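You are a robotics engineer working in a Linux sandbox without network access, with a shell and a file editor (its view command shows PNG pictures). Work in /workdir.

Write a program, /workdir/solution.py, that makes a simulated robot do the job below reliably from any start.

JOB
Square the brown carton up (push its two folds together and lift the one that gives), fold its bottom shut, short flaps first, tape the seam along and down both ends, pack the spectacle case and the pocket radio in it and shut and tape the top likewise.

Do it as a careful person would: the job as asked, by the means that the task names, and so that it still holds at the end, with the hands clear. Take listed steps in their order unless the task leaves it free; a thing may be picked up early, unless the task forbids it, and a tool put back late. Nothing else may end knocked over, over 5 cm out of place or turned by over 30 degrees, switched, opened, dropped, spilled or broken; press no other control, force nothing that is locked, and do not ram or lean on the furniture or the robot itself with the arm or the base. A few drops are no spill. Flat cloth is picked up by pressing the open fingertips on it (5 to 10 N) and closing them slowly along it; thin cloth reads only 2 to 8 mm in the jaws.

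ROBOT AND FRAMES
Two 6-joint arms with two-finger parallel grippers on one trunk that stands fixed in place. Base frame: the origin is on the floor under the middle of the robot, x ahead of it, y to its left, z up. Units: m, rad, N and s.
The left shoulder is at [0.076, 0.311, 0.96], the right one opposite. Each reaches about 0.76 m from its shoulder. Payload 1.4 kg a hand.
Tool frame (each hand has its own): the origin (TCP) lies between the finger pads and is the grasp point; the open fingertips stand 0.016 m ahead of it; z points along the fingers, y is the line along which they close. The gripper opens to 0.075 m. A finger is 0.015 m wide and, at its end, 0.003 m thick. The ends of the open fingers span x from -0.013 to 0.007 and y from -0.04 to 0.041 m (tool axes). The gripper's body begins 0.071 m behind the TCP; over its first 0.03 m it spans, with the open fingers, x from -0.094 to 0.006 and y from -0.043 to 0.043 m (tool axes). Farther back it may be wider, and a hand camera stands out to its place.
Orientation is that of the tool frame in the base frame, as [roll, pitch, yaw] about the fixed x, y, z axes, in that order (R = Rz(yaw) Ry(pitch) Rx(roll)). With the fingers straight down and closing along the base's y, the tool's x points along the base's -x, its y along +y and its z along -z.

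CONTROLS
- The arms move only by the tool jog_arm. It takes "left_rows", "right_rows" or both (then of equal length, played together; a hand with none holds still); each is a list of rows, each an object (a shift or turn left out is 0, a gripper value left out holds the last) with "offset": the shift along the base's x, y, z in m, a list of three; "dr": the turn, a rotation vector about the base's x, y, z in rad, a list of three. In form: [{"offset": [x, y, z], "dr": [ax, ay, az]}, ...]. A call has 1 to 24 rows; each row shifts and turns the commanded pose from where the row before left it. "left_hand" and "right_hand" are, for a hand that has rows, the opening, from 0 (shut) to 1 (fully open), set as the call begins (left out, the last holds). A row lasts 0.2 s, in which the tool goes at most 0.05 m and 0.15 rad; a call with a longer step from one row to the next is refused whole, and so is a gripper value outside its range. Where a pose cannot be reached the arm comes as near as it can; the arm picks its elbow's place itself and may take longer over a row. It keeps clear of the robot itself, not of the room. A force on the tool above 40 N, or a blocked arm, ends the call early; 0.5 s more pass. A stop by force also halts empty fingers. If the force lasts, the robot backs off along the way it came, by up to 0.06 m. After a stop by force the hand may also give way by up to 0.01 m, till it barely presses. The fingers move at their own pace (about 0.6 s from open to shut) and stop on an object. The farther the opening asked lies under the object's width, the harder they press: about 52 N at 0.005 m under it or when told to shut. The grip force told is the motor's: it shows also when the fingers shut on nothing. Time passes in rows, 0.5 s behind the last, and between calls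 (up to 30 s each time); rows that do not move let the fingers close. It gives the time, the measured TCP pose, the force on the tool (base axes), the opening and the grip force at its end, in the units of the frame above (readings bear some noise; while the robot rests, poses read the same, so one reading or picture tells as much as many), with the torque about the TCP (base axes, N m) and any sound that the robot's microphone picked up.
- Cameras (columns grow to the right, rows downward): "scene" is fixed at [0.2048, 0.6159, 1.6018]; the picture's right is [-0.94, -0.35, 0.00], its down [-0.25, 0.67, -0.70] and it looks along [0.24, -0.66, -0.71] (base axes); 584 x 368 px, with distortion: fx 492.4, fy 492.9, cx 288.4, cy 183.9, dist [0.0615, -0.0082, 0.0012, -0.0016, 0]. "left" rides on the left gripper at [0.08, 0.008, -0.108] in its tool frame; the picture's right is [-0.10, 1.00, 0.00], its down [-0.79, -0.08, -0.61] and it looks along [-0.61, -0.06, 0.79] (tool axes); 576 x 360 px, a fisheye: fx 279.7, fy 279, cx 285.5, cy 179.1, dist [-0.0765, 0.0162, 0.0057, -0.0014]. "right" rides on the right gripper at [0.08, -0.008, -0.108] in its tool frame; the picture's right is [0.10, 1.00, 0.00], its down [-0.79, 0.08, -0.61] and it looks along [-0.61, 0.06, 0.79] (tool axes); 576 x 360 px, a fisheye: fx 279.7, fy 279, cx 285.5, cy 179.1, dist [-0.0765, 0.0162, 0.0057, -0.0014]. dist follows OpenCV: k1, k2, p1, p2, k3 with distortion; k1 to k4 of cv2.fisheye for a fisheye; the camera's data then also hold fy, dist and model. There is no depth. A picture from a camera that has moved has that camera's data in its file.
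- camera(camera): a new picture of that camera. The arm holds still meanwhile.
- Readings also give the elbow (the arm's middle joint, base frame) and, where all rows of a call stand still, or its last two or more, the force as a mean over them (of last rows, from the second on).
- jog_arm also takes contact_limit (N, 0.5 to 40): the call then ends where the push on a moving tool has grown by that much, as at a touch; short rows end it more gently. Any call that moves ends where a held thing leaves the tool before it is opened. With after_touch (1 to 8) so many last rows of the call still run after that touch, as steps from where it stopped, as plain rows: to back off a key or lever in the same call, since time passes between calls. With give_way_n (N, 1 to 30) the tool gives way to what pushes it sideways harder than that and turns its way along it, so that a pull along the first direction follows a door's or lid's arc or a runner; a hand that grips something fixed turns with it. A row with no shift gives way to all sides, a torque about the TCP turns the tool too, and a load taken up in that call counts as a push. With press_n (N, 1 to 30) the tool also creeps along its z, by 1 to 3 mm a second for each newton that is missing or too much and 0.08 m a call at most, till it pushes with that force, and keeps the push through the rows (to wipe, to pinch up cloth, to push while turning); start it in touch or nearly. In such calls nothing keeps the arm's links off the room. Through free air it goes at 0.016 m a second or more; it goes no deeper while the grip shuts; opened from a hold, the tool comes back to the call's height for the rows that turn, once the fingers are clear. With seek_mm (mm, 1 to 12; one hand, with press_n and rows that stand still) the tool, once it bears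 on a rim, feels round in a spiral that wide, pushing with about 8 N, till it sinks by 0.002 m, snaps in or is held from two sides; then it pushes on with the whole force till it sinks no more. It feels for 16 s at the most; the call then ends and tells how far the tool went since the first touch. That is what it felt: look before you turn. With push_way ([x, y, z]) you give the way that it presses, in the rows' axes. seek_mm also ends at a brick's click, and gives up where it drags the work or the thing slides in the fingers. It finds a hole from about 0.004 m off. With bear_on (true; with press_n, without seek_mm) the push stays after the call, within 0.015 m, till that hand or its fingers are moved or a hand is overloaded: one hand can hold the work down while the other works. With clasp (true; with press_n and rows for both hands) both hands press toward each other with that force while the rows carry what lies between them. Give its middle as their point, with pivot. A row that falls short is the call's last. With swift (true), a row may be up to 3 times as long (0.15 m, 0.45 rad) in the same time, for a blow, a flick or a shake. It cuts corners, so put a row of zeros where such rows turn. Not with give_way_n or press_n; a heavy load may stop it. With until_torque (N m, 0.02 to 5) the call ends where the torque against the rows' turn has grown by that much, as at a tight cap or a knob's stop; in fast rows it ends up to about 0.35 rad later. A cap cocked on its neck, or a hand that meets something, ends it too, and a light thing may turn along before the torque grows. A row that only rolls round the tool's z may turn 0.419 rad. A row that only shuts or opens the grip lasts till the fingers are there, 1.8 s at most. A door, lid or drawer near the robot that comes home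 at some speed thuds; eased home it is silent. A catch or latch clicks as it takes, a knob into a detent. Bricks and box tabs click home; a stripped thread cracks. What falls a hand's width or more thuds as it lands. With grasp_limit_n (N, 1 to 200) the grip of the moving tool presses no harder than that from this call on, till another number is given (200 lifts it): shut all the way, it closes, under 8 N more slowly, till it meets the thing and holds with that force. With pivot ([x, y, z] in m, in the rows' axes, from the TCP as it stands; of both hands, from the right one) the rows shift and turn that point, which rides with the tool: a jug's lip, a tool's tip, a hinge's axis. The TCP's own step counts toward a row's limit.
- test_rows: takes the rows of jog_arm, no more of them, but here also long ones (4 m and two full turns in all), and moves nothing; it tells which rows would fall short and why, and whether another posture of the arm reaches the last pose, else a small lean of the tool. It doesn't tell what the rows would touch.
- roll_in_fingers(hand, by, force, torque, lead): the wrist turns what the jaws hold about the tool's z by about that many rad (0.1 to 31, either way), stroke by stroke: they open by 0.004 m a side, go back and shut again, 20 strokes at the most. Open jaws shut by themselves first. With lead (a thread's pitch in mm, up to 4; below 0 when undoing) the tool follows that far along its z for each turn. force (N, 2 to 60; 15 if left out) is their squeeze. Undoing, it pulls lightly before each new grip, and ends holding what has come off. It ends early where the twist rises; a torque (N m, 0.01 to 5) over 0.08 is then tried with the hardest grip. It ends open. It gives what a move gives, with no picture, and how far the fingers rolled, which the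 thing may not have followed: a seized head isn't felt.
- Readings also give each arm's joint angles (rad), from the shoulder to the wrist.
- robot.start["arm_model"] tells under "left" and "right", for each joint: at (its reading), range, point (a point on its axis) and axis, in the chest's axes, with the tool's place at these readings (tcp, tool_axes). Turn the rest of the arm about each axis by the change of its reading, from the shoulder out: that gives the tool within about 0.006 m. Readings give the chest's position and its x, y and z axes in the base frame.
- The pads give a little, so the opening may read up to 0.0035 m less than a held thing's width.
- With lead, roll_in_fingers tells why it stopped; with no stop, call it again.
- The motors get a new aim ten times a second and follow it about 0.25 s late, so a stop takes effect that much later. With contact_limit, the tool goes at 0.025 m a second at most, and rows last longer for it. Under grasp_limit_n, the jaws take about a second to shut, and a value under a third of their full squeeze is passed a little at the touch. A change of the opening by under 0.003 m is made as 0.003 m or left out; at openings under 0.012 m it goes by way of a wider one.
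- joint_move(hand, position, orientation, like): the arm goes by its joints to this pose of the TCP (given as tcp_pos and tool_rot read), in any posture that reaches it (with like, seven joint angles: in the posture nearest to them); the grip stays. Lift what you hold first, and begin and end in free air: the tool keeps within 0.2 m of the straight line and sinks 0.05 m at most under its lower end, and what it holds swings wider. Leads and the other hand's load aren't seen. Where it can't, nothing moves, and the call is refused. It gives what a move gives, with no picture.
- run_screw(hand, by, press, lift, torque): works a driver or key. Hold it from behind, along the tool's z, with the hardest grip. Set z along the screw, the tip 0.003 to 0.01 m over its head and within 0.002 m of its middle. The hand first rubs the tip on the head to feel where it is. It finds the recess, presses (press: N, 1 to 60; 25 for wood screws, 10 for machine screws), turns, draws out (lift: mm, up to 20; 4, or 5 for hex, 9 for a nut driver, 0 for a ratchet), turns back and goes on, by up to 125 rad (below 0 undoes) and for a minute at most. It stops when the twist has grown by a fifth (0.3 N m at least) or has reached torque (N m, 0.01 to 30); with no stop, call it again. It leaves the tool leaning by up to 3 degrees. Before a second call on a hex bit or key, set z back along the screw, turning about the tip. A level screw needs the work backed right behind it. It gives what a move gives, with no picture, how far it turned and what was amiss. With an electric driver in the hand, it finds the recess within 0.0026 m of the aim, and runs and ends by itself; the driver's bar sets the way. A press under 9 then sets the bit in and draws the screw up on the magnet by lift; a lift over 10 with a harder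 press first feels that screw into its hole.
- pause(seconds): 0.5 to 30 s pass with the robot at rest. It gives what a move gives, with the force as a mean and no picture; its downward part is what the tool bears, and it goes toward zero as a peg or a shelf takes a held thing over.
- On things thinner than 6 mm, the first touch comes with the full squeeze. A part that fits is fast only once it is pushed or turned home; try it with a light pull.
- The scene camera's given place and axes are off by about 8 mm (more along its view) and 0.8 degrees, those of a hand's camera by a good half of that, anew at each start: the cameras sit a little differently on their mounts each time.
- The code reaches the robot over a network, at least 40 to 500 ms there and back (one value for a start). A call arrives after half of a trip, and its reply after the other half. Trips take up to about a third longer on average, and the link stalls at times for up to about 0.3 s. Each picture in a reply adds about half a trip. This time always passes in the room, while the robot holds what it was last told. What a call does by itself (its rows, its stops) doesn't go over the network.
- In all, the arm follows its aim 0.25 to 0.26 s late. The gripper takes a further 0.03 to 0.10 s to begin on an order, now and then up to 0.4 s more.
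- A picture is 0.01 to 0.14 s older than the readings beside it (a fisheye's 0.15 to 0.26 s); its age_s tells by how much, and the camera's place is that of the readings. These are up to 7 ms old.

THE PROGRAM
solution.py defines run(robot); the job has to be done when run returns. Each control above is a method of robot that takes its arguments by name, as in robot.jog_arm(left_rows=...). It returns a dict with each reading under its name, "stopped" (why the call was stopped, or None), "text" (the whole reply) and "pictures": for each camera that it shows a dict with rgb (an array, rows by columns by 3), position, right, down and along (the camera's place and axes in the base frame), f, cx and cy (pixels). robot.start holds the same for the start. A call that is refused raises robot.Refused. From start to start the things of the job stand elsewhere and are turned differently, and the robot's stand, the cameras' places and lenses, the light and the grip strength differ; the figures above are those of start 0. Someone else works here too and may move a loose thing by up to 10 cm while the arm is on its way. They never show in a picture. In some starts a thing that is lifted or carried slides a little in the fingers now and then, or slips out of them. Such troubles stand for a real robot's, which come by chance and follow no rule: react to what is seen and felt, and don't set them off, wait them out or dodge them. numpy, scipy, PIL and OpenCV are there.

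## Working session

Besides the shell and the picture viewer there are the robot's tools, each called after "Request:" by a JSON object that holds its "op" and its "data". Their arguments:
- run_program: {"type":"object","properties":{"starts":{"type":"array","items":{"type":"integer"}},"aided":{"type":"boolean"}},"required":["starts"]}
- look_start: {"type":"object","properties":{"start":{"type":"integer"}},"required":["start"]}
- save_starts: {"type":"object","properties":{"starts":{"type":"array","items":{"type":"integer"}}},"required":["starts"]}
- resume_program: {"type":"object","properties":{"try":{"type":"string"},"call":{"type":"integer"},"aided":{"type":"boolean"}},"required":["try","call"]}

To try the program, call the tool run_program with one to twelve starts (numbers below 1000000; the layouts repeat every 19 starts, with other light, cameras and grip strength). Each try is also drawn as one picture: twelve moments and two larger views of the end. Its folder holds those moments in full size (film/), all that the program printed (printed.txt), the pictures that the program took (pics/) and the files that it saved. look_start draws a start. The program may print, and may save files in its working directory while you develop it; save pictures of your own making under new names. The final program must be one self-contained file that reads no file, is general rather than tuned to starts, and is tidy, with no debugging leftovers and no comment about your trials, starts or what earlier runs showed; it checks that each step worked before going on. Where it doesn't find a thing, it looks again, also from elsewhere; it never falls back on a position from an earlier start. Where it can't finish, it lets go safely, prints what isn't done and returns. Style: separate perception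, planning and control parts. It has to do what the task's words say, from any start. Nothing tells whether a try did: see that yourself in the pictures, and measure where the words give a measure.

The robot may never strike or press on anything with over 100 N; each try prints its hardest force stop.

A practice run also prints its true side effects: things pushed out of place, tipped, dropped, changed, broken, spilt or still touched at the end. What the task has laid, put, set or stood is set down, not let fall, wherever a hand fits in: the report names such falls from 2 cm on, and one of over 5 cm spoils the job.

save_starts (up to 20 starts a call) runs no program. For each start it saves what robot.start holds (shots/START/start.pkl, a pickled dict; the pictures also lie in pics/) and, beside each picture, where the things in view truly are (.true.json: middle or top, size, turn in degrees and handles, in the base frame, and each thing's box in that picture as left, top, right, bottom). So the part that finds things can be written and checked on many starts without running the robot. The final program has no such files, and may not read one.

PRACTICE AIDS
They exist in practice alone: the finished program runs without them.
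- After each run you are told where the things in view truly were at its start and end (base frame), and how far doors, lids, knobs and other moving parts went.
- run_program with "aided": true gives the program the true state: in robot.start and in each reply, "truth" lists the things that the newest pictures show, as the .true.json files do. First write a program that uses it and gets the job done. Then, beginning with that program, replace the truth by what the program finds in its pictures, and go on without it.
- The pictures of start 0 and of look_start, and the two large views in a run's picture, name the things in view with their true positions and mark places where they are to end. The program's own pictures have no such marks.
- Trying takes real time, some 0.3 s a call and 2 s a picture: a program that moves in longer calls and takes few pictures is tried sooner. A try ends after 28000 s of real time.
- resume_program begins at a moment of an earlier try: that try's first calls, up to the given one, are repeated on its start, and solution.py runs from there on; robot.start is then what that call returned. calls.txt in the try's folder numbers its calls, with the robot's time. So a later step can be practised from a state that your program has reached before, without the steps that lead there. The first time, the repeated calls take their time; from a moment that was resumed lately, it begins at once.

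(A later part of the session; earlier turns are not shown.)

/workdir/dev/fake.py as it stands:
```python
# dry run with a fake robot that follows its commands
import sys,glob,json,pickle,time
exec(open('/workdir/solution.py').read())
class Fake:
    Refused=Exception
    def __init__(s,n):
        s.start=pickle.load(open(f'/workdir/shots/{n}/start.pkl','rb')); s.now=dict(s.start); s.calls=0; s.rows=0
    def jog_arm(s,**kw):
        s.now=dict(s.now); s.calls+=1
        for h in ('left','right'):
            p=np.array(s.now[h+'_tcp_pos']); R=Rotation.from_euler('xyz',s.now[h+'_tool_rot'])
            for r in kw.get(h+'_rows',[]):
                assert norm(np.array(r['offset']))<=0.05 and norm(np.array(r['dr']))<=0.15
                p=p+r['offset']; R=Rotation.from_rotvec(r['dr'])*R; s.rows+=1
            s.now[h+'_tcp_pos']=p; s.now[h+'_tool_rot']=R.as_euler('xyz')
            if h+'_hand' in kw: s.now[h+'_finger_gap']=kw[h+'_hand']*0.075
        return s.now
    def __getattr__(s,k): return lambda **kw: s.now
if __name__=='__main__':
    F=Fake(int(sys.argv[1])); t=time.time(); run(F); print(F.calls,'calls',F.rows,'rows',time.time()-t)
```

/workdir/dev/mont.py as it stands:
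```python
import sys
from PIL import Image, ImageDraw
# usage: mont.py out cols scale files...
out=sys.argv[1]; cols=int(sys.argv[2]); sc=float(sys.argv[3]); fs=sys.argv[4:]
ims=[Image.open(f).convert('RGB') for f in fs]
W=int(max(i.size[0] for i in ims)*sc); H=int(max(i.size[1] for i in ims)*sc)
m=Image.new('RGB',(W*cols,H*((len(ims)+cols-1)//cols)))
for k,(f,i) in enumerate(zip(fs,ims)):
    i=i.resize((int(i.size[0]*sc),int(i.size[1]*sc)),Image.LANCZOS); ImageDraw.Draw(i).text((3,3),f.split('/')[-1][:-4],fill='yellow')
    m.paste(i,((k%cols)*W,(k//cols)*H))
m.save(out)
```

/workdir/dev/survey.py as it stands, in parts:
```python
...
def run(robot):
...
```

Request:
{"op": "run_program", "data": {"starts": [0,1,2,3,4,5,6,7,8,9], "aided": true}}

```text
start 0: the program ran to its end; ended at 31 s after 27 calls; force stops 0; side effects: none; picture: runs/050_start0/film.png
truly, at the start (base frame, m): brown carton middle [0.52, -0.091, 0.737], turned -121.0 degrees; spectacle case middle [0.456, 0.22, 0.757], turned 0.0 degrees; brown carton inside top [0.486, -0.071, 0.813], turned -121.0 degrees; pocket radio middle [0.538, 0.217, 0.77], turned 86.0 degrees; brown carton right wall middle [0.425, -0.25, 0.739], turned to 2.0 degrees (shut 90.0, open 0.0); brown carton right bottom flap middle [0.357, -0.209, 0.739], turned to -0.0 degrees (shut 90.0, open 0.0); red tape gun middle [0.497, -0.593, 0.764], turned -3.0 degrees; brown carton back wall middle [0.443, -0.22, 0.746], turned to 178.0 degrees (shut 90.0, open 0.0); brown carton back bottom flap middle [0.371, -0.177, 0.746], turned to 0.0 degrees (shut 90.0, open 0.0); brown carton back top flap middle [0.515, -0.263, 0.746], turned to 0.0 degrees (shut 90.0, open 0.0); lost property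 tray middle [0.496, 0.218, 0.742], turned -2.0 degrees
truly, at the end (base frame, m): brown carton middle [0.52, -0.091, 0.737], turned -121.0 degrees; spectacle case middle [0.456, 0.22, 0.757], turned 0.0 degrees; pocket radio middle [0.538, 0.217, 0.77], turned 86.0 degrees; brown carton left bottom flap middle [0.47, -0.02, 0.743], turned to 0.0 degrees (shut 90.0, open 0.0); brown carton back wall middle [0.443, -0.22, 0.746], turned to 178.0 degrees (shut 90.0, open 0.0); brown carton front bottom flap middle [0.448, -0.048, 0.737], turned to 0.0 degrees (shut 90.0, open 0.0); brown carton back top flap middle [0.515, -0.263, 0.746], turned to 0.0 degrees (shut 90.0, open 0.0); brown carton left wall middle [0.538, -0.061, 0.743], turned to 2.0 degrees (shut 90.0, open 0.0); brown carton back bottom flap middle [0.371, -0.177, 0.746], turned to 0.0 degrees (shut 90.0, open 0.0); lost property tray middle [0.496, 0.218, 0.742], turned -2.0 degrees; brown carton left top flap middle [0.607, -0.102, 0.743], turned to 0.0 degrees (shut 90.0, open 0.0); brown carton front top flap middle [0.592, -0.134, 0.737], turned to 0.0 degrees (shut 90.0, open 0.0); red tape gun middle [0.497, -0.593, 0.764], turned -3.0 degrees; carton leaflet middle [0.827, -0.213, 0.868], turned -90.0 degrees
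truly, parts that move: brown carton right wall turns from 90 (shut) to 0 (open) degrees: 2 at the start, 2 to 2 on the way, 2 at the end; brown carton right bottom flap turns from 90 (shut) to 0 (open) degrees: -0 at the start, -0 to -0 on the way, -0 at the end; brown carton back wall turns from 90 (shut) to 0 (open) degrees: 178 at the start, 178 to 178 on the way, 178 at the end; brown carton back bottom flap turns from 90 (shut) to 0 (open) degrees: 0 at the start, 0 to 0 on the way, 0 at the end; brown carton back top flap turns from 90 (shut) to 0 (open) degrees: 0 at the start, 0 to 0 on the way, 0 at the end; brown carton left bottom flap turns from 90 (shut) to 0 (open) degrees: 0 at the start, 0 to 0 on the way, 0 at the end; brown carton front bottom flap turns from 90 (shut) to 0 (open) degrees: 0 at the start, 0 to 0 on the way, 0 at the end; brown carton left wall turns from 90 (shut) to 0 (open) degrees: 2 at the start, 2 to 2 on the way, 2 at the end

start 1: the program ran to its end; ended at 32 s after 27 calls; force stops 0; side effects: none; picture: runs/050_start1/film.png
truly, at the start (base frame, m): brown carton middle [0.514, -0.186, 0.737], turned -93.0 degrees; spectacle case middle [0.569, 0.103, 0.757], turned -68.0 degrees; brown carton inside top [0.475, -0.184, 0.813], turned -93.0 degrees; pocket radio middle [0.597, 0.026, 0.77], turned 18.0 degrees; brown carton back bottom flap middle [0.423, -0.331, 0.746], turned to 0.0 degrees (shut 90.0, open 0.0); brown carton front bottom flap middle [0.431, -0.181, 0.737], turned to 0.0 degrees (shut 90.0, open 0.0); brown carton left bottom flap middle [0.436, -0.146, 0.743], turned to 0.0 degrees (shut 90.0, open 0.0); brown carton back wall middle [0.506, -0.335, 0.746], turned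 to 178.0 degrees (shut 90.0, open 0.0); brown carton left wall middle [0.516, -0.151, 0.743], turned to 2.0 degrees (shut 90.0, open 0.0); brown carton back top flap middle [0.59, -0.34, 0.746], turned to 0.0 degrees (shut 90.0, open 0.0); brown carton front top flap middle [0.598, -0.19, 0.737], turned to 0.0 degrees (shut 90.0, open 0.0); brown carton left top flap middle [0.596, -0.155, 0.743], turned to 0.0 degrees (shut 90.0, open 0.0)
truly, at the end (base frame, m): brown carton middle [0.514, -0.186, 0.737], turned -93.0 degrees; spectacle case middle [0.569, 0.103, 0.757], turned -68.0 degrees; brown carton inside top [0.475, -0.184, 0.813], turned -93.0 degrees; pocket radio middle [0.597, 0.026, 0.77], turned 18.0 degrees; brown carton back bottom flap middle [0.423, -0.331, 0.746], turned to 0.0 degrees (shut 90.0, open 0.0); brown carton back wall middle [0.506, -0.335, 0.746], turned to 178.0 degrees (shut 90.0, open 0.0); lost property tray middle [0.583, 0.065, 0.742], turned -70.0 degrees; brown carton front bottom flap middle [0.431, -0.181, 0.737], turned to 0.0 degrees (shut 90.0, open 0.0); brown carton left bottom flap middle [0.436, -0.146, 0.743], turned to 0.0 degrees (shut 90.0, open 0.0); brown carton left wall middle [0.516, -0.151, 0.743], turned to 2.0 degrees (shut 90.0, open 0.0); brown carton back top flap middle [0.59, -0.34, 0.746], turned to 0.0 degrees (shut 90.0, open 0.0); brown carton front top flap middle [0.598, -0.19, 0.737], turned to 0.0 degrees (shut 90.0, open 0.0); brown carton left top flap middle [0.596, -0.155, 0.743], turned to 0.0 degrees (shut 90.0, open 0.0); red tape gun middle [0.573, -0.624, 0.764], turned 30.0 degrees; carton leaflet middle [0.848, -0.242, 0.868], turned -88.0 degrees
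truly, parts that move: brown carton back bottom flap turns from 90 (shut) to 0 (open) degrees: 0 at the start, 0 to 0 on the way, 0 at the end; brown carton front bottom flap turns from 90 (shut) to 0 (open) degrees: 0 at the start, 0 to 0 on the way, 0 at the end; brown carton left bottom flap turns from 90 (shut) to 0 (open) degrees: 0 at the start, 0 to 0 on the way, 0 at the end; brown carton back wall turns from 90 (shut) to 0 (open) degrees: 178 at the start, 178 to 178 on the way, 178 at the end; brown carton left wall turns from 90 (shut) to 0 (open) degrees: 2 at the start, 2 to 2 on the way, 2 at the end; brown carton back top flap turns from 90 (shut) to 0 (open) degrees: 0 at the start, 0 to 0 on the way, 0 at the end; brown carton front top flap turns from 90 (shut) to 0 (open) degrees: 0 at the start, 0 to 0 on the way, 0 at the end; brown carton left top flap turns from 90 (shut) to 0 (open) degrees: 0 at the start, 0 to 0 on the way, 0 at the end

start 2: the program ran to its end; ended at 32 s after 27 calls; force stops 0; side effects: none; picture: runs/050_start2/film.png
truly, at the start (base frame, m): brown carton middle [0.555, -0.169, 0.737], turned -109.0 degrees; spectacle case middle [0.527, 0.088, 0.757], turned 18.0 degrees; brown carton inside top [0.518, -0.157, 0.813], turned -109.0 degrees; pocket radio middle [0.605, 0.111, 0.77], turned 104.0 degrees; brown carton back bottom flap middle [0.428, -0.284, 0.746], turned to 0.0 degrees (shut 90.0, open 0.0); brown carton right bottom flap middle [0.42, -0.319, 0.739], turned to -0.0 degrees (shut 90.0, open 0.0); brown carton front bottom flap middle [0.476, -0.142, 0.737], turned to 0.0 degrees (shut 90.0, open 0.0); brown carton left bottom flap middle [0.491, -0.11, 0.743], turned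 to 0.0 degrees (shut 90.0, open 0.0); brown carton back wall middle [0.507, -0.311, 0.746], turned to 178.0 degrees (shut 90.0, open 0.0); brown carton left wall middle [0.567, -0.136, 0.743], turned to 2.0 degrees (shut 90.0, open 0.0); brown carton back top flap middle [0.586, -0.338, 0.746], turned to 0.0 degrees (shut 90.0, open 0.0); brown carton front top flap middle [0.635, -0.196, 0.737], turned to 0.0 degrees (shut 90.0, open 0.0); brown carton left top flap middle [0.642, -0.162, 0.743], turned to 0.0 degrees (shut 90.0, open 0.0)
truly, at the end (base frame, m): brown carton middle [0.555, -0.169, 0.737], turned -109.0 degrees; spectacle case middle [0.527, 0.088, 0.757], turned 18.0 degrees; pocket radio middle [0.605, 0.111, 0.77], turned 104.0 degrees; brown carton back bottom flap middle [0.428, -0.284, 0.746], turned to 0.0 degrees (shut 90.0, open 0.0); brown carton back wall middle [0.507, -0.311, 0.746], turned to 178.0 degrees (shut 90.0, open 0.0); lost property tray middle [0.565, 0.099, 0.742], turned 16.0 degrees; brown carton left bottom flap middle [0.491, -0.11, 0.743], turned to 0.0 degrees (shut 90.0, open 0.0); brown carton front bottom flap middle [0.476, -0.142, 0.737], turned to 0.0 degrees (shut 90.0, open 0.0); brown carton back top flap middle [0.586, -0.338, 0.746], turned to 0.0 degrees (shut 90.0, open 0.0); brown carton left wall middle [0.567, -0.136, 0.743], turned to 2.0 degrees (shut 90.0, open 0.0); brown carton front top flap middle [0.635, -0.196, 0.737], turned to 0.0 degrees (shut 90.0, open 0.0); brown carton left top flap middle [0.642, -0.162, 0.743], turned to 0.0 degrees (shut 90.0, open 0.0); red tape gun middle [0.565, -0.568, 0.764], turned 9.0 degrees
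truly, parts that move: brown carton back bottom flap turns from 90 (shut) to 0 (open) degrees: 0 at the start, 0 to 0 on the way, 0 at the end; brown carton right bottom flap turns from 90 (shut) to 0 (open) degrees: -0 at the start, -0 to -0 on the way, -0 at the end; brown carton front bottom flap turns from 90 (shut) to 0 (open) degrees: 0 at the start, 0 to 0 on the way, 0 at the end; brown carton left bottom flap turns from 90 (shut) to 0 (open) degrees: 0 at the start, 0 to 0 on the way, 0 at the end; brown carton back wall turns from 90 (shut) to 0 (open) degrees: 178 at the start, 178 to 178 on the way, 178 at the end; brown carton left wall turns from 90 (shut) to 0 (open) degrees: 2 at the start, 2 to 2 on the way, 2 at the end; brown carton back top flap turns from 90 (shut) to 0 (open) degrees: 0 at the start, 0 to 0 on the way, 0 at the end; brown carton front top flap turns from 90 (shut) to 0 (open) degrees: 0 at the start, 0 to 0 on the way, 0 at the end

start 3: the program ran to its end; ended at 32 s after 27 calls; force stops 0; side effects: none; picture: runs/050_start3/film.png
truly, at the start (base frame, m): brown carton middle [0.481, -0.267, 0.737], turned -79.0 degrees; spectacle case middle [0.421, 0.017, 0.757], turned -173.0 degrees; brown carton inside top [0.442, -0.275, 0.813], turned -79.0 degrees; pocket radio middle [0.339, 0.009, 0.77], turned -87.0 degrees; brown carton left bottom flap middle [0.395, -0.248, 0.743], turned to 0.0 degrees (shut 90.0, open 0.0); brown carton front bottom flap middle [0.399, -0.284, 0.737], turned to 0.0 degrees (shut 90.0, open 0.0); brown carton left wall middle [0.474, -0.233, 0.743], turned to 2.0 degrees (shut 90.0, open 0.0); brown carton back bottom flap middle [0.428, -0.43, 0.746], turned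 to 0.0 degrees (shut 90.0, open 0.0); brown carton back wall middle [0.51, -0.414, 0.746], turned to 178.0 degrees (shut 90.0, open 0.0); brown carton left top flap middle [0.552, -0.217, 0.743], turned to 0.0 degrees (shut 90.0, open 0.0); brown carton front top flap middle [0.563, -0.25, 0.737], turned to 0.0 degrees (shut 90.0, open 0.0); brown carton back top flap middle [0.593, -0.397, 0.746], turned to 0.0 degrees (shut 90.0, open 0.0); lost property tray middle [0.381, 0.013, 0.742], turned -175.0 degrees; carton leaflet middle [0.714, -0.231, 0.868], turned -84.0 degrees
truly, at the end (base frame, m): brown carton middle [0.481, -0.267, 0.737], turned -79.0 degrees; spectacle case middle [0.421, 0.017, 0.757], turned -173.0 degrees; brown carton inside top [0.442, -0.275, 0.813], turned -79.0 degrees; pocket radio middle [0.339, 0.009, 0.77], turned -87.0 degrees; lost property tray middle [0.381, 0.013, 0.742], turned -175.0 degrees; brown carton left bottom flap middle [0.395, -0.248, 0.743], turned to 0.0 degrees (shut 90.0, open 0.0); brown carton front bottom flap middle [0.399, -0.284, 0.737], turned to 0.0 degrees (shut 90.0, open 0.0); brown carton left wall middle [0.474, -0.233, 0.743], turned to 2.0 degrees (shut 90.0, open 0.0); brown carton left top flap middle [0.552, -0.217, 0.743], turned to 0.0 degrees (shut 90.0, open 0.0); brown carton back bottom flap middle [0.428, -0.43, 0.746], turned to 0.0 degrees (shut 90.0, open 0.0); brown carton front top flap middle [0.563, -0.25, 0.737], turned to 0.0 degrees (shut 90.0, open 0.0); brown carton back wall middle [0.51, -0.414, 0.746], turned to 178.0 degrees (shut 90.0, open 0.0); brown carton back top flap middle [0.593, -0.397, 0.746], turned to 0.0 degrees (shut 90.0, open 0.0); carton leaflet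 middle [0.714, -0.231, 0.868], turned -84.0 degrees; red tape gun middle [0.48, -0.669, 0.764], turned -8.0 degrees
truly, parts that move: brown carton left bottom flap turns from 90 (shut) to 0 (open) degrees: 0 at the start, 0 to 0 on the way, 0 at the end; brown carton front bottom flap turns from 90 (shut) to 0 (open) degrees: 0 at the start, 0 to 0 on the way, 0 at the end; brown carton left wall turns from 90 (shut) to 0 (open) degrees: 2 at the start, 2 to 2 on the way, 2 at the end; brown carton back bottom flap turns from 90 (shut) to 0 (open) degrees: 0 at the start, 0 to 0 on the way, 0 at the end; brown carton back wall turns from 90 (shut) to 0 (open) degrees: 178 at the start, 178 to 178 on the way, 178 at the end; brown carton left top flap turns from 90 (shut) to 0 (open) degrees: 0 at the start, 0 to 0 on the way, 0 at the end; brown carton front top flap turns from 90 (shut) to 0 (open) degrees: 0 at the start, 0 to 0 on the way, 0 at the end; brown carton back top flap turns from 90 (shut) to 0 (open) degrees: 0 at the start, 0 to 0 on the way, 0 at the end

start 4: the program ran to its end; ended at 31 s after 27 calls; force stops 0; side effects: none; picture: runs/050_start4/film.png
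truly, at the start (base frame, m): brown carton middle [0.548, -0.174, 0.737], turned -100.0 degrees; spectacle case middle [0.584, 0.072, 0.757], turned 96.0 degrees; brown carton inside top [0.509, -0.167, 0.813], turned -100.0 degrees; pocket radio middle [0.579, 0.154, 0.77], turned -178.0 degrees; brown carton front bottom flap middle [0.466, -0.159, 0.737], turned to 0.0 degrees (shut 90.0, open 0.0); brown carton left bottom flap middle [0.476, -0.126, 0.743], turned to 0.0 degrees (shut 90.0, open 0.0); brown carton back bottom flap middle [0.439, -0.307, 0.746], turned to 0.0 degrees (shut 90.0, open 0.0); brown carton right bottom flap middle [0.436, -0.342, 0.739], turned to -0.0 degrees (shut 90.0, open 0.0); brown carton left wall middle [0.554, -0.14, 0.743], turned to 2.0 degrees (shut 90.0, open 0.0); brown carton back wall middle [0.521, -0.322, 0.746], turned to 178.0 degrees (shut 90.0, open 0.0); brown carton left top flap middle [0.633, -0.154, 0.743], turned to 0.0 degrees (shut 90.0, open 0.0); brown carton front top flap middle [0.631, -0.189, 0.737], turned to 0.0 degrees (shut 90.0, open 0.0); brown carton back top flap middle [0.604, -0.337, 0.746], turned to 0.0 degrees (shut 90.0, open 0.0)
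truly, at the end (base frame, m): brown carton middle [0.548, -0.174, 0.737], turned -100.0 degrees; spectacle case middle [0.584, 0.072, 0.757], turned 96.0 degrees; brown carton inside top [0.509, -0.167, 0.813], turned -100.0 degrees; pocket radio middle [0.579, 0.154, 0.77], turned -178.0 degrees; brown carton back bottom flap middle [0.439, -0.307, 0.746], turned to 0.0 degrees (shut 90.0, open 0.0); brown carton back wall middle [0.521, -0.322, 0.746], turned to 178.0 degrees (shut 90.0, open 0.0); brown carton front bottom flap middle [0.466, -0.159, 0.737], turned to 0.0 degrees (shut 90.0, open 0.0); lost property tray middle [0.582, 0.112, 0.742], turned 94.0 degrees; brown carton left bottom flap middle [0.476, -0.126, 0.743], turned to 0.0 degrees (shut 90.0, open 0.0); brown carton back top flap middle [0.604, -0.337, 0.746], turned to 0.0 degrees (shut 90.0, open 0.0); brown carton left wall middle [0.554, -0.14, 0.743], turned to 2.0 degrees (shut 90.0, open 0.0); brown carton front top flap middle [0.631, -0.189, 0.737], turned to 0.0 degrees (shut 90.0, open 0.0); brown carton left top flap middle [0.633, -0.154, 0.743], turned to 0.0 degrees (shut 90.0, open 0.0); red tape gun middle [0.574, -0.558, 0.764], turned 29.0 degrees
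truly, parts that move: brown carton front bottom flap turns from 90 (shut) to 0 (open) degrees: 0 at the start, 0 to 0 on the way, 0 at the end; brown carton left bottom flap turns from 90 (shut) to 0 (open) degrees: 0 at the start, 0 to 0 on the way, 0 at the end; brown carton back bottom flap turns from 90 (shut) to 0 (open) degrees: 0 at the start, 0 to 0 on the way, 0 at the end; brown carton right bottom flap turns from 90 (shut) to 0 (open) degrees: -0 at the start, -0 to -0 on the way, -0 at the end; brown carton left wall turns from 90 (shut) to 0 (open) degrees: 2 at the start, 2 to 2 on the way, 2 at the end; brown carton back wall turns from 90 (shut) to 0 (open) degrees: 178 at the start, 178 to 178 on the way, 178 at the end; brown carton left top flap turns from 90 (shut) to 0 (open) degrees: 0 at the start, 0 to 0 on the way, 0 at the end; brown carton front top flap turns from 90 (shut) to 0 (open) degrees: 0 at the start, 0 to 0 on the way, 0 at the end

start 5: the program ran to its end; ended at 32 s after 27 calls; force stops 0; side effects: none; picture: runs/050_start5/film.png
truly, at the start (base frame, m): brown carton middle [0.502, 0.021, 0.737], turned -77.0 degrees; spectacle case middle [0.554, 0.228, 0.757], turned 80.0 degrees; brown carton inside top [0.464, 0.012, 0.813], turned -77.0 degrees; pocket radio middle [0.571, 0.308, 0.77], turned 166.0 degrees; red tape gun middle [0.549, -0.502, 0.764], turned 0.0 degrees; brown carton right bottom flap middle [0.466, -0.178, 0.739], turned to -0.0 degrees (shut 90.0, open 0.0); brown carton back bottom flap middle [0.454, -0.144, 0.746], turned to 0.0 degrees (shut 90.0, open 0.0); brown carton right wall middle [0.544, -0.16, 0.739], turned to 2.0 degrees (shut 90.0, open 0.0);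 brown carton back wall middle [0.536, -0.126, 0.746], turned to 178.0 degrees (shut 90.0, open 0.0)
truly, at the end (base frame, m): spectacle case middle [0.554, 0.228, 0.757], turned 80.0 degrees; brown carton inside top [0.464, 0.012, 0.813], turned -77.0 degrees; pocket radio middle [0.571, 0.308, 0.77], turned 166.0 degrees; brown carton left bottom flap middle [0.416, 0.037, 0.743], turned to 0.0 degrees (shut 90.0, open 0.0); brown carton left wall middle [0.494, 0.055, 0.743], turned to 2.0 degrees (shut 90.0, open 0.0); brown carton front bottom flap middle [0.42, 0.002, 0.737], turned to 0.0 degrees (shut 90.0, open 0.0); brown carton left top flap middle [0.572, 0.073, 0.743], turned to 0.0 degrees (shut 90.0, open 0.0); brown carton right bottom flap middle [0.466, -0.178, 0.739], turned to -0.0 degrees (shut 90.0, open 0.0); brown carton front top flap middle [0.584, 0.039, 0.737], turned to 0.0 degrees (shut 90.0, open 0.0); brown carton back bottom flap middle [0.454, -0.144, 0.746], turned to 0.0 degrees (shut 90.0, open 0.0); brown carton back wall middle [0.536, -0.126, 0.746], turned to 178.0 degrees (shut 90.0, open 0.0); brown carton right wall middle [0.544, -0.16, 0.739], turned to 2.0 degrees (shut 90.0, open 0.0); brown carton back top flap middle [0.617, -0.107, 0.746], turned to 0.0 degrees (shut 90.0, open 0.0); red tape gun middle [0.549, -0.502, 0.764], turned 0.0 degrees; lost property tray middle [0.562, 0.267, 0.742], turned 78.0 degrees; brown carton right top flap middle [0.621, -0.142, 0.739], turned to -0.0 degrees (shut 90.0, open 0.0)
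truly, parts that move: brown carton right bottom flap turns from 90 (shut) to 0 (open) degrees: -0 at the start, -0 to -0 on the way, -0 at the end; brown carton back bottom flap turns from 90 (shut) to 0 (open) degrees: 0 at the start, 0 to 0 on the way, 0 at the end; brown carton right wall turns from 90 (shut) to 0 (open) degrees: 2 at the start, 2 to 2 on the way, 2 at the end; brown carton back wall turns from 90 (shut) to 0 (open) degrees: 178 at the start, 178 to 178 on the way, 178 at the end; brown carton left bottom flap turns from 90 (shut) to 0 (open) degrees: 0 at the start, 0 to 0 on the way, 0 at the end; brown carton front bottom flap turns from 90 (shut) to 0 (open) degrees: 0 at the start, 0 to 0 on the way, 0 at the end; brown carton left wall turns from 90 (shut) to 0 (open) degrees: 2 at the start, 2 to 2 on the way, 2 at the end; brown carton left top flap turns from 90 (shut) to 0 (open) degrees: 0 at the start, 0 to 0 on the way, 0 at the end

start 6: the program ran to its end; ended at 34 s after 27 calls; force stops 0; side effects: none; picture: runs/050_start6/film.png
truly, at the start (base frame, m): brown carton middle [0.465, -0.201, 0.737], turned -82.0 degrees; spectacle case middle [0.49, 0.11, 0.757], turned 99.0 degrees; brown carton inside top [0.425, -0.206, 0.813], turned -82.0 degrees; pocket radio middle [0.48, 0.191, 0.77], turned -175.0 degrees; brown carton front bottom flap middle [0.382, -0.212, 0.737], turned to 0.0 degrees (shut 90.0, open 0.0); brown carton left bottom flap middle [0.381, -0.177, 0.743], turned to 0.0 degrees (shut 90.0, open 0.0); brown carton back bottom flap middle [0.401, -0.361, 0.746], turned to 0.0 degrees (shut 90.0, open 0.0); brown carton left wall middle [0.46, -0.166, 0.743], turned to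 2.0 degrees (shut 90.0, open 0.0); brown carton back wall middle [0.484, -0.35, 0.746], turned to 178.0 degrees (shut 90.0, open 0.0); brown carton left top flap middle [0.539, -0.156, 0.743], turned to 0.0 degrees (shut 90.0, open 0.0); brown carton front top flap middle [0.548, -0.19, 0.737], turned to 0.0 degrees (shut 90.0, open 0.0); brown carton back top flap middle [0.567, -0.339, 0.746], turned to 0.0 degrees (shut 90.0, open 0.0); lost property tray middle [0.485, 0.15, 0.742], turned 97.0 degrees
truly, at the end (base frame, m): brown carton middle [0.465, -0.201, 0.737], turned -82.0 degrees; spectacle case middle [0.49, 0.11, 0.757], turned 99.0 degrees; brown carton inside top [0.425, -0.206, 0.813], turned -82.0 degrees; pocket radio middle [0.48, 0.191, 0.77], turned -175.0 degrees; lost property tray middle [0.485, 0.15, 0.742], turned 97.0 degrees; brown carton back bottom flap middle [0.401, -0.361, 0.746], turned to 0.0 degrees (shut 90.0, open 0.0); brown carton back wall middle [0.484, -0.35, 0.746], turned to 178.0 degrees (shut 90.0, open 0.0); brown carton front bottom flap middle [0.382, -0.212, 0.737], turned to 0.0 degrees (shut 90.0, open 0.0); brown carton left bottom flap middle [0.381, -0.177, 0.743], turned to 0.0 degrees (shut 90.0, open 0.0); brown carton left wall middle [0.46, -0.166, 0.743], turned to 2.0 degrees (shut 90.0, open 0.0); brown carton back top flap middle [0.567, -0.339, 0.746], turned to 0.0 degrees (shut 90.0, open 0.0); brown carton front top flap middle [0.548, -0.19, 0.737], turned to 0.0 degrees (shut 90.0, open 0.0); brown carton left top flap middle [0.539, -0.156, 0.743], turned to 0.0 degrees (shut 90.0, open 0.0); red tape gun middle [0.5, -0.648, 0.764], turned 5.0 degrees
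truly, parts that move: brown carton front bottom flap turns from 90 (shut) to 0 (open) degrees: 0 at the start, 0 to 0 on the way, 0 at the end; brown carton left bottom flap turns from 90 (shut) to 0 (open) degrees: 0 at the start, 0 to 0 on the way, 0 at the end; brown carton back bottom flap turns from 90 (shut) to 0 (open) degrees: 0 at the start, 0 to 0 on the way, 0 at the end; brown carton left wall turns from 90 (shut) to 0 (open) degrees: 2 at the start, 2 to 2 on the way, 2 at the end; brown carton back wall turns from 90 (shut) to 0 (open) degrees: 178 at the start, 178 to 178 on the way, 178 at the end; brown carton left top flap turns from 90 (shut) to 0 (open) degrees: 0 at the start, 0 to 0 on the way, 0 at the end; brown carton front top flap turns from 90 (shut) to 0 (open) degrees: 0 at the start, 0 to 0 on the way, 0 at the end; brown carton back top flap turns from 90 (shut) to 0 (open) degrees: 0 at the start, 0 to 0 on the way, 0 at the end

start 7: the program ran to its end; ended at 31 s after 27 calls; force stops 0; side effects: none; picture: runs/050_start7/film.png
truly, at the start (base frame, m): brown carton middle [0.471, -0.179, 0.737], turned -89.0 degrees; spectacle case middle [0.583, 0.137, 0.757], turned -141.0 degrees; brown carton inside top [0.431, -0.18, 0.813], turned -89.0 degrees; pocket radio middle [0.518, 0.088, 0.77], turned -55.0 degrees; brown carton left bottom flap middle [0.39, -0.145, 0.743], turned to 0.0 degrees (shut 90.0, open 0.0); brown carton front bottom flap middle [0.387, -0.18, 0.737], turned to 0.0 degrees (shut 90.0, open 0.0); brown carton back bottom flap middle [0.39, -0.33, 0.746], turned to 0.0 degrees (shut 90.0, open 0.0); brown carton left wall middle [0.47, -0.144, 0.743], turned to 2.0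 degrees (shut 90.0, open 0.0); brown carton right bottom flap middle [0.394, -0.365, 0.739], turned to -0.0 degrees (shut 90.0, open 0.0); brown carton back wall middle [0.474, -0.329, 0.746], turned to 178.0 degrees (shut 90.0, open 0.0); brown carton left top flap middle [0.55, -0.142, 0.743], turned to 0.0 degrees (shut 90.0, open 0.0); brown carton right wall middle [0.474, -0.364, 0.739], turned to 2.0 degrees (shut 90.0, open 0.0); brown carton front top flap middle [0.555, -0.177, 0.737], turned to 0.0 degrees (shut 90.0, open 0.0); brown carton back top flap middle [0.557, -0.327, 0.746], turned to 0.0 degrees (shut 90.0, open 0.0); brown carton right top flap middle [0.554, -0.362, 0.739], turned to -0.0 degrees (shut 90.0, open 0.0)
truly, at the end (base frame, m): brown carton middle [0.471, -0.179, 0.737], turned -89.0 degrees; spectacle case middle [0.583, 0.137, 0.757], turned -141.0 degrees; brown carton inside top [0.431, -0.18, 0.813], turned -89.0 degrees; pocket radio middle [0.518, 0.088, 0.77], turned -55.0 degrees; brown carton back wall middle [0.474, -0.329, 0.746], turned to 178.0 degrees (shut 90.0, open 0.0); brown carton back bottom flap middle [0.39, -0.33, 0.746], turned to 0.0 degrees (shut 90.0, open 0.0); brown carton right bottom flap middle [0.394, -0.365, 0.739], turned to -0.0 degrees (shut 90.0, open 0.0); brown carton right wall middle [0.474, -0.364, 0.739], turned to 2.0 degrees (shut 90.0, open 0.0); lost property tray middle [0.551, 0.113, 0.742], turned -143.0 degrees; brown carton back top flap middle [0.557, -0.327, 0.746], turned to 0.0 degrees (shut 90.0, open 0.0); brown carton front bottom flap middle [0.387, -0.18, 0.737], turned to 0.0 degrees (shut 90.0, open 0.0); brown carton right top flap middle [0.554, -0.362,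 0.739], turned to -0.0 degrees (shut 90.0, open 0.0); brown carton left wall middle [0.47, -0.144, 0.743], turned to 2.0 degrees (shut 90.0, open 0.0); brown carton left bottom flap middle [0.39, -0.145, 0.743], turned to 0.0 degrees (shut 90.0, open 0.0); brown carton front top flap middle [0.555, -0.177, 0.737], turned to 0.0 degrees (shut 90.0, open 0.0); brown carton left top flap middle [0.55, -0.142, 0.743], turned to 0.0 degrees (shut 90.0, open 0.0)
truly, parts that move: brown carton left bottom flap turns from 90 (shut) to 0 (open) degrees: 0 at the start, 0 to 0 on the way, 0 at the end; brown carton front bottom flap turns from 90 (shut) to 0 (open) degrees: 0 at the start, 0 to 0 on the way, 0 at the end; brown carton back bottom flap turns from 90 (shut) to 0 (open) degrees: 0 at the start, 0 to 0 on the way, 0 at the end; brown carton left wall turns from 90 (shut) to 0 (open) degrees: 2 at the start, 2 to 2 on the way, 2 at the end; brown carton right bottom flap turns from 90 (shut) to 0 (open) degrees: -0 at the start, -0 to -0 on the way, -0 at the end; brown carton back wall turns from 90 (shut) to 0 (open) degrees: 178 at the start, 178 to 178 on the way, 178 at the end; brown carton left top flap turns from 90 (shut) to 0 (open) degrees: 0 at the start, 0 to 0 on the way, 0 at the end; brown carton right wall turns from 90 (shut) to 0 (open) degrees: 2 at the start, 2 to 2 on the way, 2 at the end

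start 8: the program ran to its end; ended at 31 s after 27 calls; force stops 0; side effects: none; picture: runs/050_start8/film.png
truly, at the start (base frame, m): brown carton middle [0.479, 0.015, 0.737], turned -93.0 degrees; spectacle case middle [0.58, 0.296, 0.757], turned -105.0 degrees; brown carton inside top [0.44, 0.017, 0.813], turned -93.0 degrees; pocket radio middle [0.556, 0.218, 0.77], turned -19.0 degrees; red tape gun middle [0.519, -0.489, 0.764], turned -15.0 degrees; brown carton right bottom flap middle [0.391, -0.166, 0.739], turned to -0.0 degrees (shut 90.0, open 0.0); brown carton back bottom flap middle [0.389, -0.131, 0.746], turned to 0.0 degrees (shut 90.0, open 0.0); brown carton back wall middle [0.473, -0.135, 0.746], turned to 178.0 degrees (shut 90.0, open 0.0); brown carton back top flap middle [0.556, -0.138, 0.746], turned to 0.0 degrees (shut 90.0, open 0.0)
truly, at the end (base frame, m): brown carton middle [0.479, 0.015, 0.737], turned -93.0 degrees; spectacle case middle [0.58, 0.296, 0.757], turned -105.0 degrees; brown carton inside top [0.44, 0.017, 0.813], turned -93.0 degrees; pocket radio middle [0.556, 0.218, 0.77], turned -19.0 degrees; brown carton left wall middle [0.481, 0.05, 0.743], turned to 2.0 degrees (shut 90.0, open 0.0); brown carton left bottom flap middle [0.401, 0.054, 0.743], turned to 0.0 degrees (shut 90.0, open 0.0); brown carton front bottom flap middle [0.396, 0.019, 0.737], turned to 0.0 degrees (shut 90.0, open 0.0); brown carton left top flap middle [0.561, 0.047, 0.743], turned to 0.0 degrees (shut 90.0, open 0.0); brown carton front top flap middle [0.563, 0.011, 0.737], turned to 0.0 degrees (shut 90.0, open 0.0); brown carton right wall middle [0.471, -0.17, 0.739], turned to 2.0 degrees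 (shut 90.0, open 0.0); brown carton right bottom flap middle [0.391, -0.166, 0.739], turned to -0.0 degrees (shut 90.0, open 0.0); brown carton back wall middle [0.473, -0.135, 0.746], turned to 178.0 degrees (shut 90.0, open 0.0); brown carton back bottom flap middle [0.389, -0.131, 0.746], turned to 0.0 degrees (shut 90.0, open 0.0); brown carton back top flap middle [0.556, -0.138, 0.746], turned to 0.0 degrees (shut 90.0, open 0.0); red tape gun middle [0.519, -0.489, 0.764], turned -15.0 degrees; lost property tray middle [0.568, 0.258, 0.742], turned -107.0 degrees
truly, parts that move: brown carton right bottom flap turns from 90 (shut) to 0 (open) degrees: -0 at the start, -0 to -0 on the way, -0 at the end; brown carton back bottom flap turns from 90 (shut) to 0 (open) degrees: 0 at the start, 0 to 0 on the way, 0 at the end; brown carton back wall turns from 90 (shut) to 0 (open) degrees: 178 at the start, 178 to 178 on the way, 178 at the end; brown carton back top flap turns from 90 (shut) to 0 (open) degrees: 0 at the start, 0 to 0 on the way, 0 at the end; brown carton left bottom flap turns from 90 (shut) to 0 (open) degrees: 0 at the start, 0 to 0 on the way, 0 at the end; brown carton front bottom flap turns from 90 (shut) to 0 (open) degrees: 0 at the start, 0 to 0 on the way, 0 at the end; brown carton left wall turns from 90 (shut) to 0 (open) degrees: 2 at the start, 2 to 2 on the way, 2 at the end; brown carton left top flap turns from 90 (shut) to 0 (open) degrees: 0 at the start, 0 to 0 on the way, 0 at the end

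start 9: the program ran to its end; ended at 37 s after 27 calls; force stops 0; side effects: none; picture: runs/050_start9/film.png
truly, at the start (base frame, m): brown carton middle [0.42, -0.101, 0.737], turned -86.0 degrees; spectacle case middle [0.501, 0.217, 0.757], turned 129.0 degrees; brown carton inside top [0.381, -0.104, 0.813], turned -86.0 degrees; pocket radio middle [0.452, 0.283, 0.77], turned -145.0 degrees; brown carton front bottom flap middle [0.336, -0.107, 0.737], turned to 0.0 degrees (shut 90.0, open 0.0); brown carton left bottom flap middle [0.338, -0.072, 0.743], turned to 0.0 degrees (shut 90.0, open 0.0); brown carton back bottom flap middle [0.347, -0.257, 0.746], turned to 0.0 degrees (shut 90.0, open 0.0); brown carton left wall middle [0.418, -0.066, 0.743], turned to 2.0 degrees (shut 90.0, open 0.0); brown carton back wall middle [0.43, -0.251, 0.746], turned to 178.0 degrees (shut 90.0, open 0.0); brown carton left top flap middle [0.497, -0.061, 0.743], turned to 0.0 degrees (shut 90.0, open 0.0); brown carton front top flap middle [0.504, -0.096, 0.737], turned to 0.0 degrees (shut 90.0, open 0.0); brown carton back top flap middle [0.514, -0.245, 0.746], turned to 0.0 degrees (shut 90.0, open 0.0); lost property tray middle [0.477, 0.249, 0.742], turned 127.0 degrees
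truly, at the end (base frame, m): brown carton middle [0.42, -0.101, 0.737], turned -86.0 degrees; spectacle case middle [0.501, 0.217, 0.757], turned 129.0 degrees; brown carton inside top [0.381, -0.104, 0.813], turned -86.0 degrees; pocket radio middle [0.452, 0.283, 0.77], turned -145.0 degrees; brown carton back wall middle [0.43, -0.251, 0.746], turned to 178.0 degrees (shut 90.0, open 0.0); brown carton left wall middle [0.418, -0.066, 0.743], turned to 2.0 degrees (shut 90.0, open 0.0); brown carton back top flap middle [0.514, -0.245, 0.746], turned to 0.0 degrees (shut 90.0, open 0.0); brown carton left top flap middle [0.497, -0.061, 0.743], turned to 0.0 degrees (shut 90.0, open 0.0); brown carton back bottom flap middle [0.347, -0.257, 0.746], turned to 0.0 degrees (shut 90.0, open 0.0); brown carton left bottom flap middle [0.338, -0.072, 0.743], turned to 0.0 degrees (shut 90.0, open 0.0); brown carton front top flap middle [0.504, -0.096, 0.737], turned to 0.0 degrees (shut 90.0, open 0.0); brown carton front bottom flap middle [0.336, -0.107, 0.737], turned to 0.0 degrees (shut 90.0, open 0.0); lost property tray middle [0.477, 0.249, 0.742], turned 127.0 degrees; red tape gun middle [0.463, -0.519, 0.764], turned -11.0 degrees; carton leaflet middle [0.723, -0.155, 0.868], turned -104.0 degrees
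truly, parts that move: brown carton front bottom flap turns from 90 (shut) to 0 (open) degrees: 0 at the start, 0 to 0 on the way, 0 at the end; brown carton left bottom flap turns from 90 (shut) to 0 (open) degrees: 0 at the start, 0 to 0 on the way, 0 at the end; brown carton back bottom flap turns from 90 (shut) to 0 (open) degrees: 0 at the start, 0 to 0 on the way, 0 at the end; brown carton left wall turns from 90 (shut) to 0 (open) degrees: 2 at the start, 2 to 2 on the way, 2 at the end; brown carton back wall turns from 90 (shut) to 0 (open) degrees: 178 at the start, 178 to 178 on the way, 178 at the end; brown carton left top flap turns from 90 (shut) to 0 (open) degrees: 0 at the start, 0 to 0 on the way, 0 at the end; brown carton front top flap turns from 90 (shut) to 0 (open) degrees: 0 at the start, 0 to 0 on the way, 0 at the end; brown carton back top flap turns from 90 (shut) to 0 (open) degrees: 0 at the start, 0 to 0 on the way, 0 at the end
```

```bash
cd /workdir
ls runs/050_start3 runs/050_start3/pics; cat runs/050_start*/printed.txt; python dev/mont.py pics/a.png 4 0.85 $(ls runs/050_start3/pics/*.png | tail -12)
```

```text
runs/050_start3:
calls.txt
film
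film.png
pics
printed.txt
solution.py
views.pkl

runs/050_start3/pics:
000_left.json
000_left.png
000_right.json
000_right.png
000_scene.json
000_scene.png
005_left.json
005_left.png
006_right.json
006_right.png
007_scene.json
007_scene.png
012_left.json
012_left.png
013_right.json
013_right.png
018_left.json
018_left.png
019_right.json
019_right.png
020_scene.json
020_scene.png
025_left.json
025_left.png
026_right.json
026_right.png
031_left.json
031_left.png
032_right.json
032_right.png
```

View /workdir/pics/a.png

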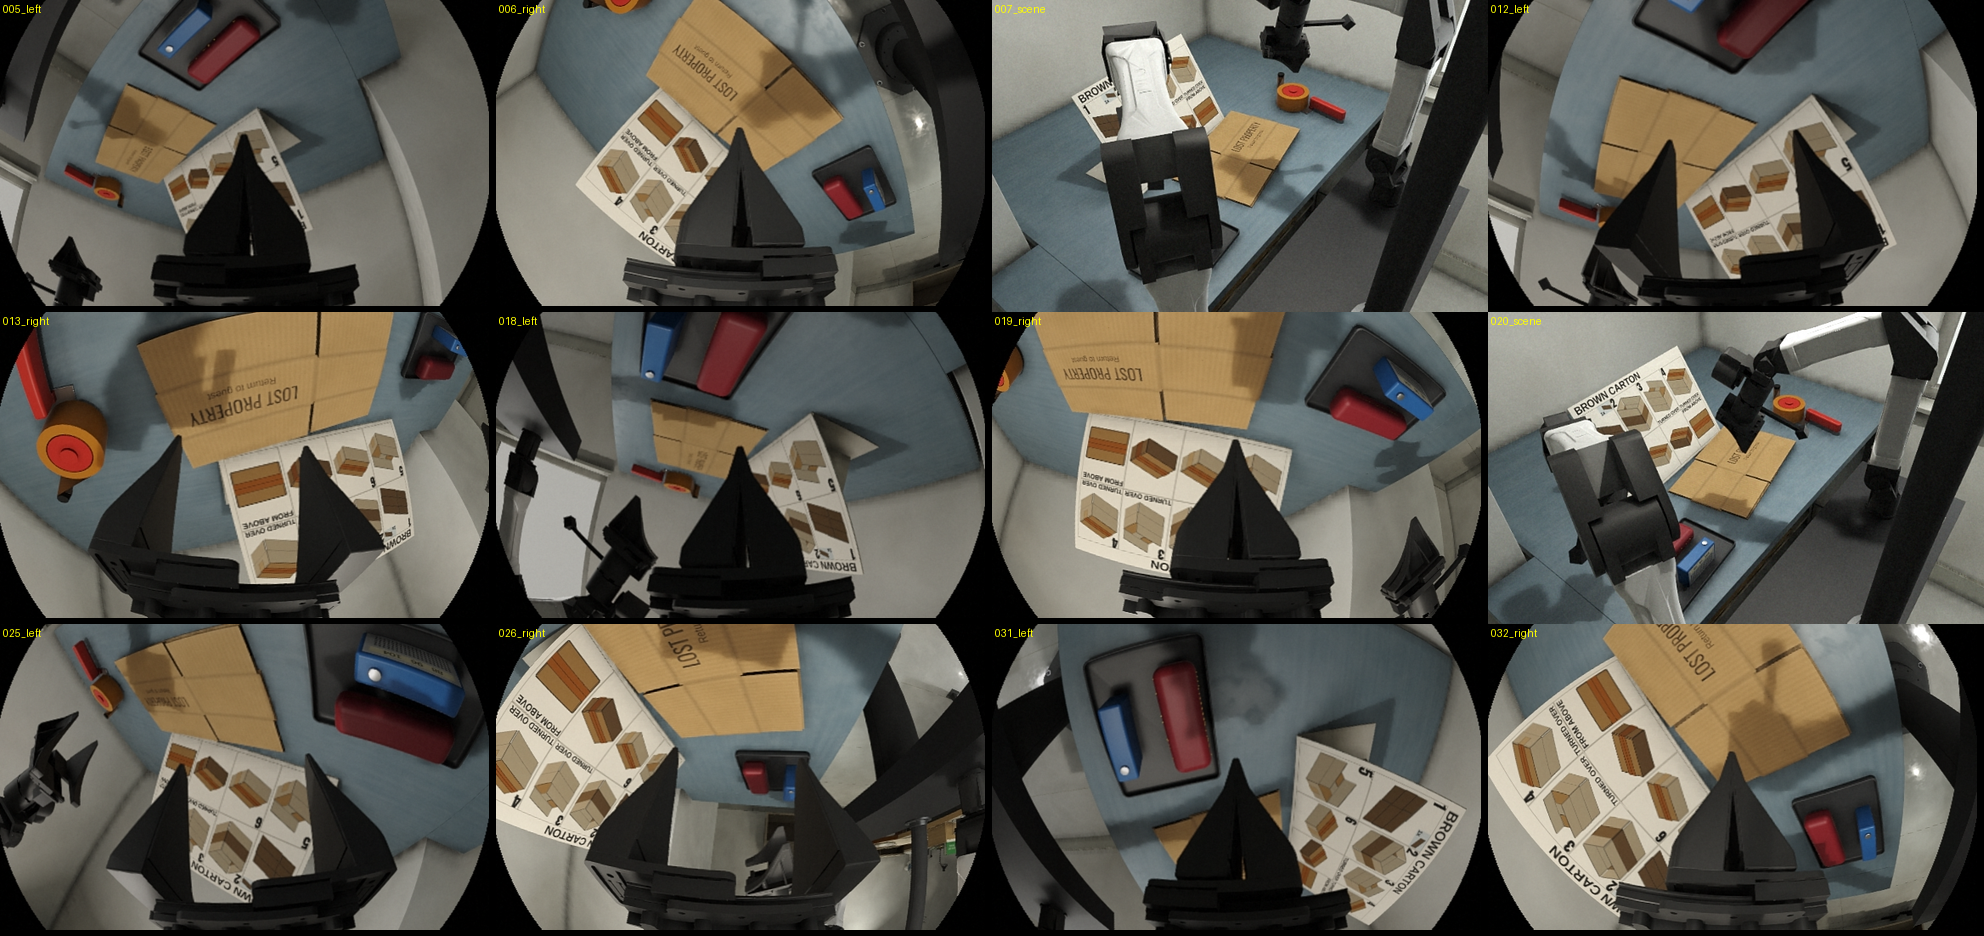

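```bash
cd /workdir/dev; cat > c1.py <<'E'
import pickle,numpy as np,cv2
tiles=[]
for s in range(10):
    D=pickle.load(open(f'/workdir/runs/050_start{s}/views.pkl','rb'))
    for name in ('scene','left','right'):
        H=np.zeros((160,210))
        for d in D:
            if d['name']!=name: continue
            I=cv2.GaussianBlur(d['picture']['rgb'].astype(np.float32),(0,0),0.8); ok=I.max(-1)>30
            L=np.log(I+6); u=(L[...,0]-L[...,2])[ok]; v=((L[...,0]+L[...,2])/2-L[...,1])[ok]
            H+=np.histogram2d(v,u,bins=(160,210),range=((-0.6,1.0),(-1.8,2.4)))[0]
        T=cv2.applyColorMap(np.uint8(np.clip(np.log1p(H)*30,0,255)),cv2.COLORMAP_INFERNO)[::-1].copy()
        for u in (-1,0,1,2): cv2.line(T,(int((u+1.8)*50),0),(int((u+1.8)*50),160),(70,70,70))
        for v in (0,0.5): cv2.line(T,(0,int(160-(v+.6)*100)),(210,int(160-(v+.6)*100)),(70,70,70))
        cv2.putText(T,f'{s} {name}',(2,10),0,0.35,(255,255,255)); tiles.append(T)
cv2.imwrite('/workdir/pics/a.png',cv2.resize(np.vstack([np.hstack(tiles[i:i+6]) for i in range(0,30,6)]),None,fx=1.4,fy=1.4))
E
python c1.py
```

```text
(no output)
```

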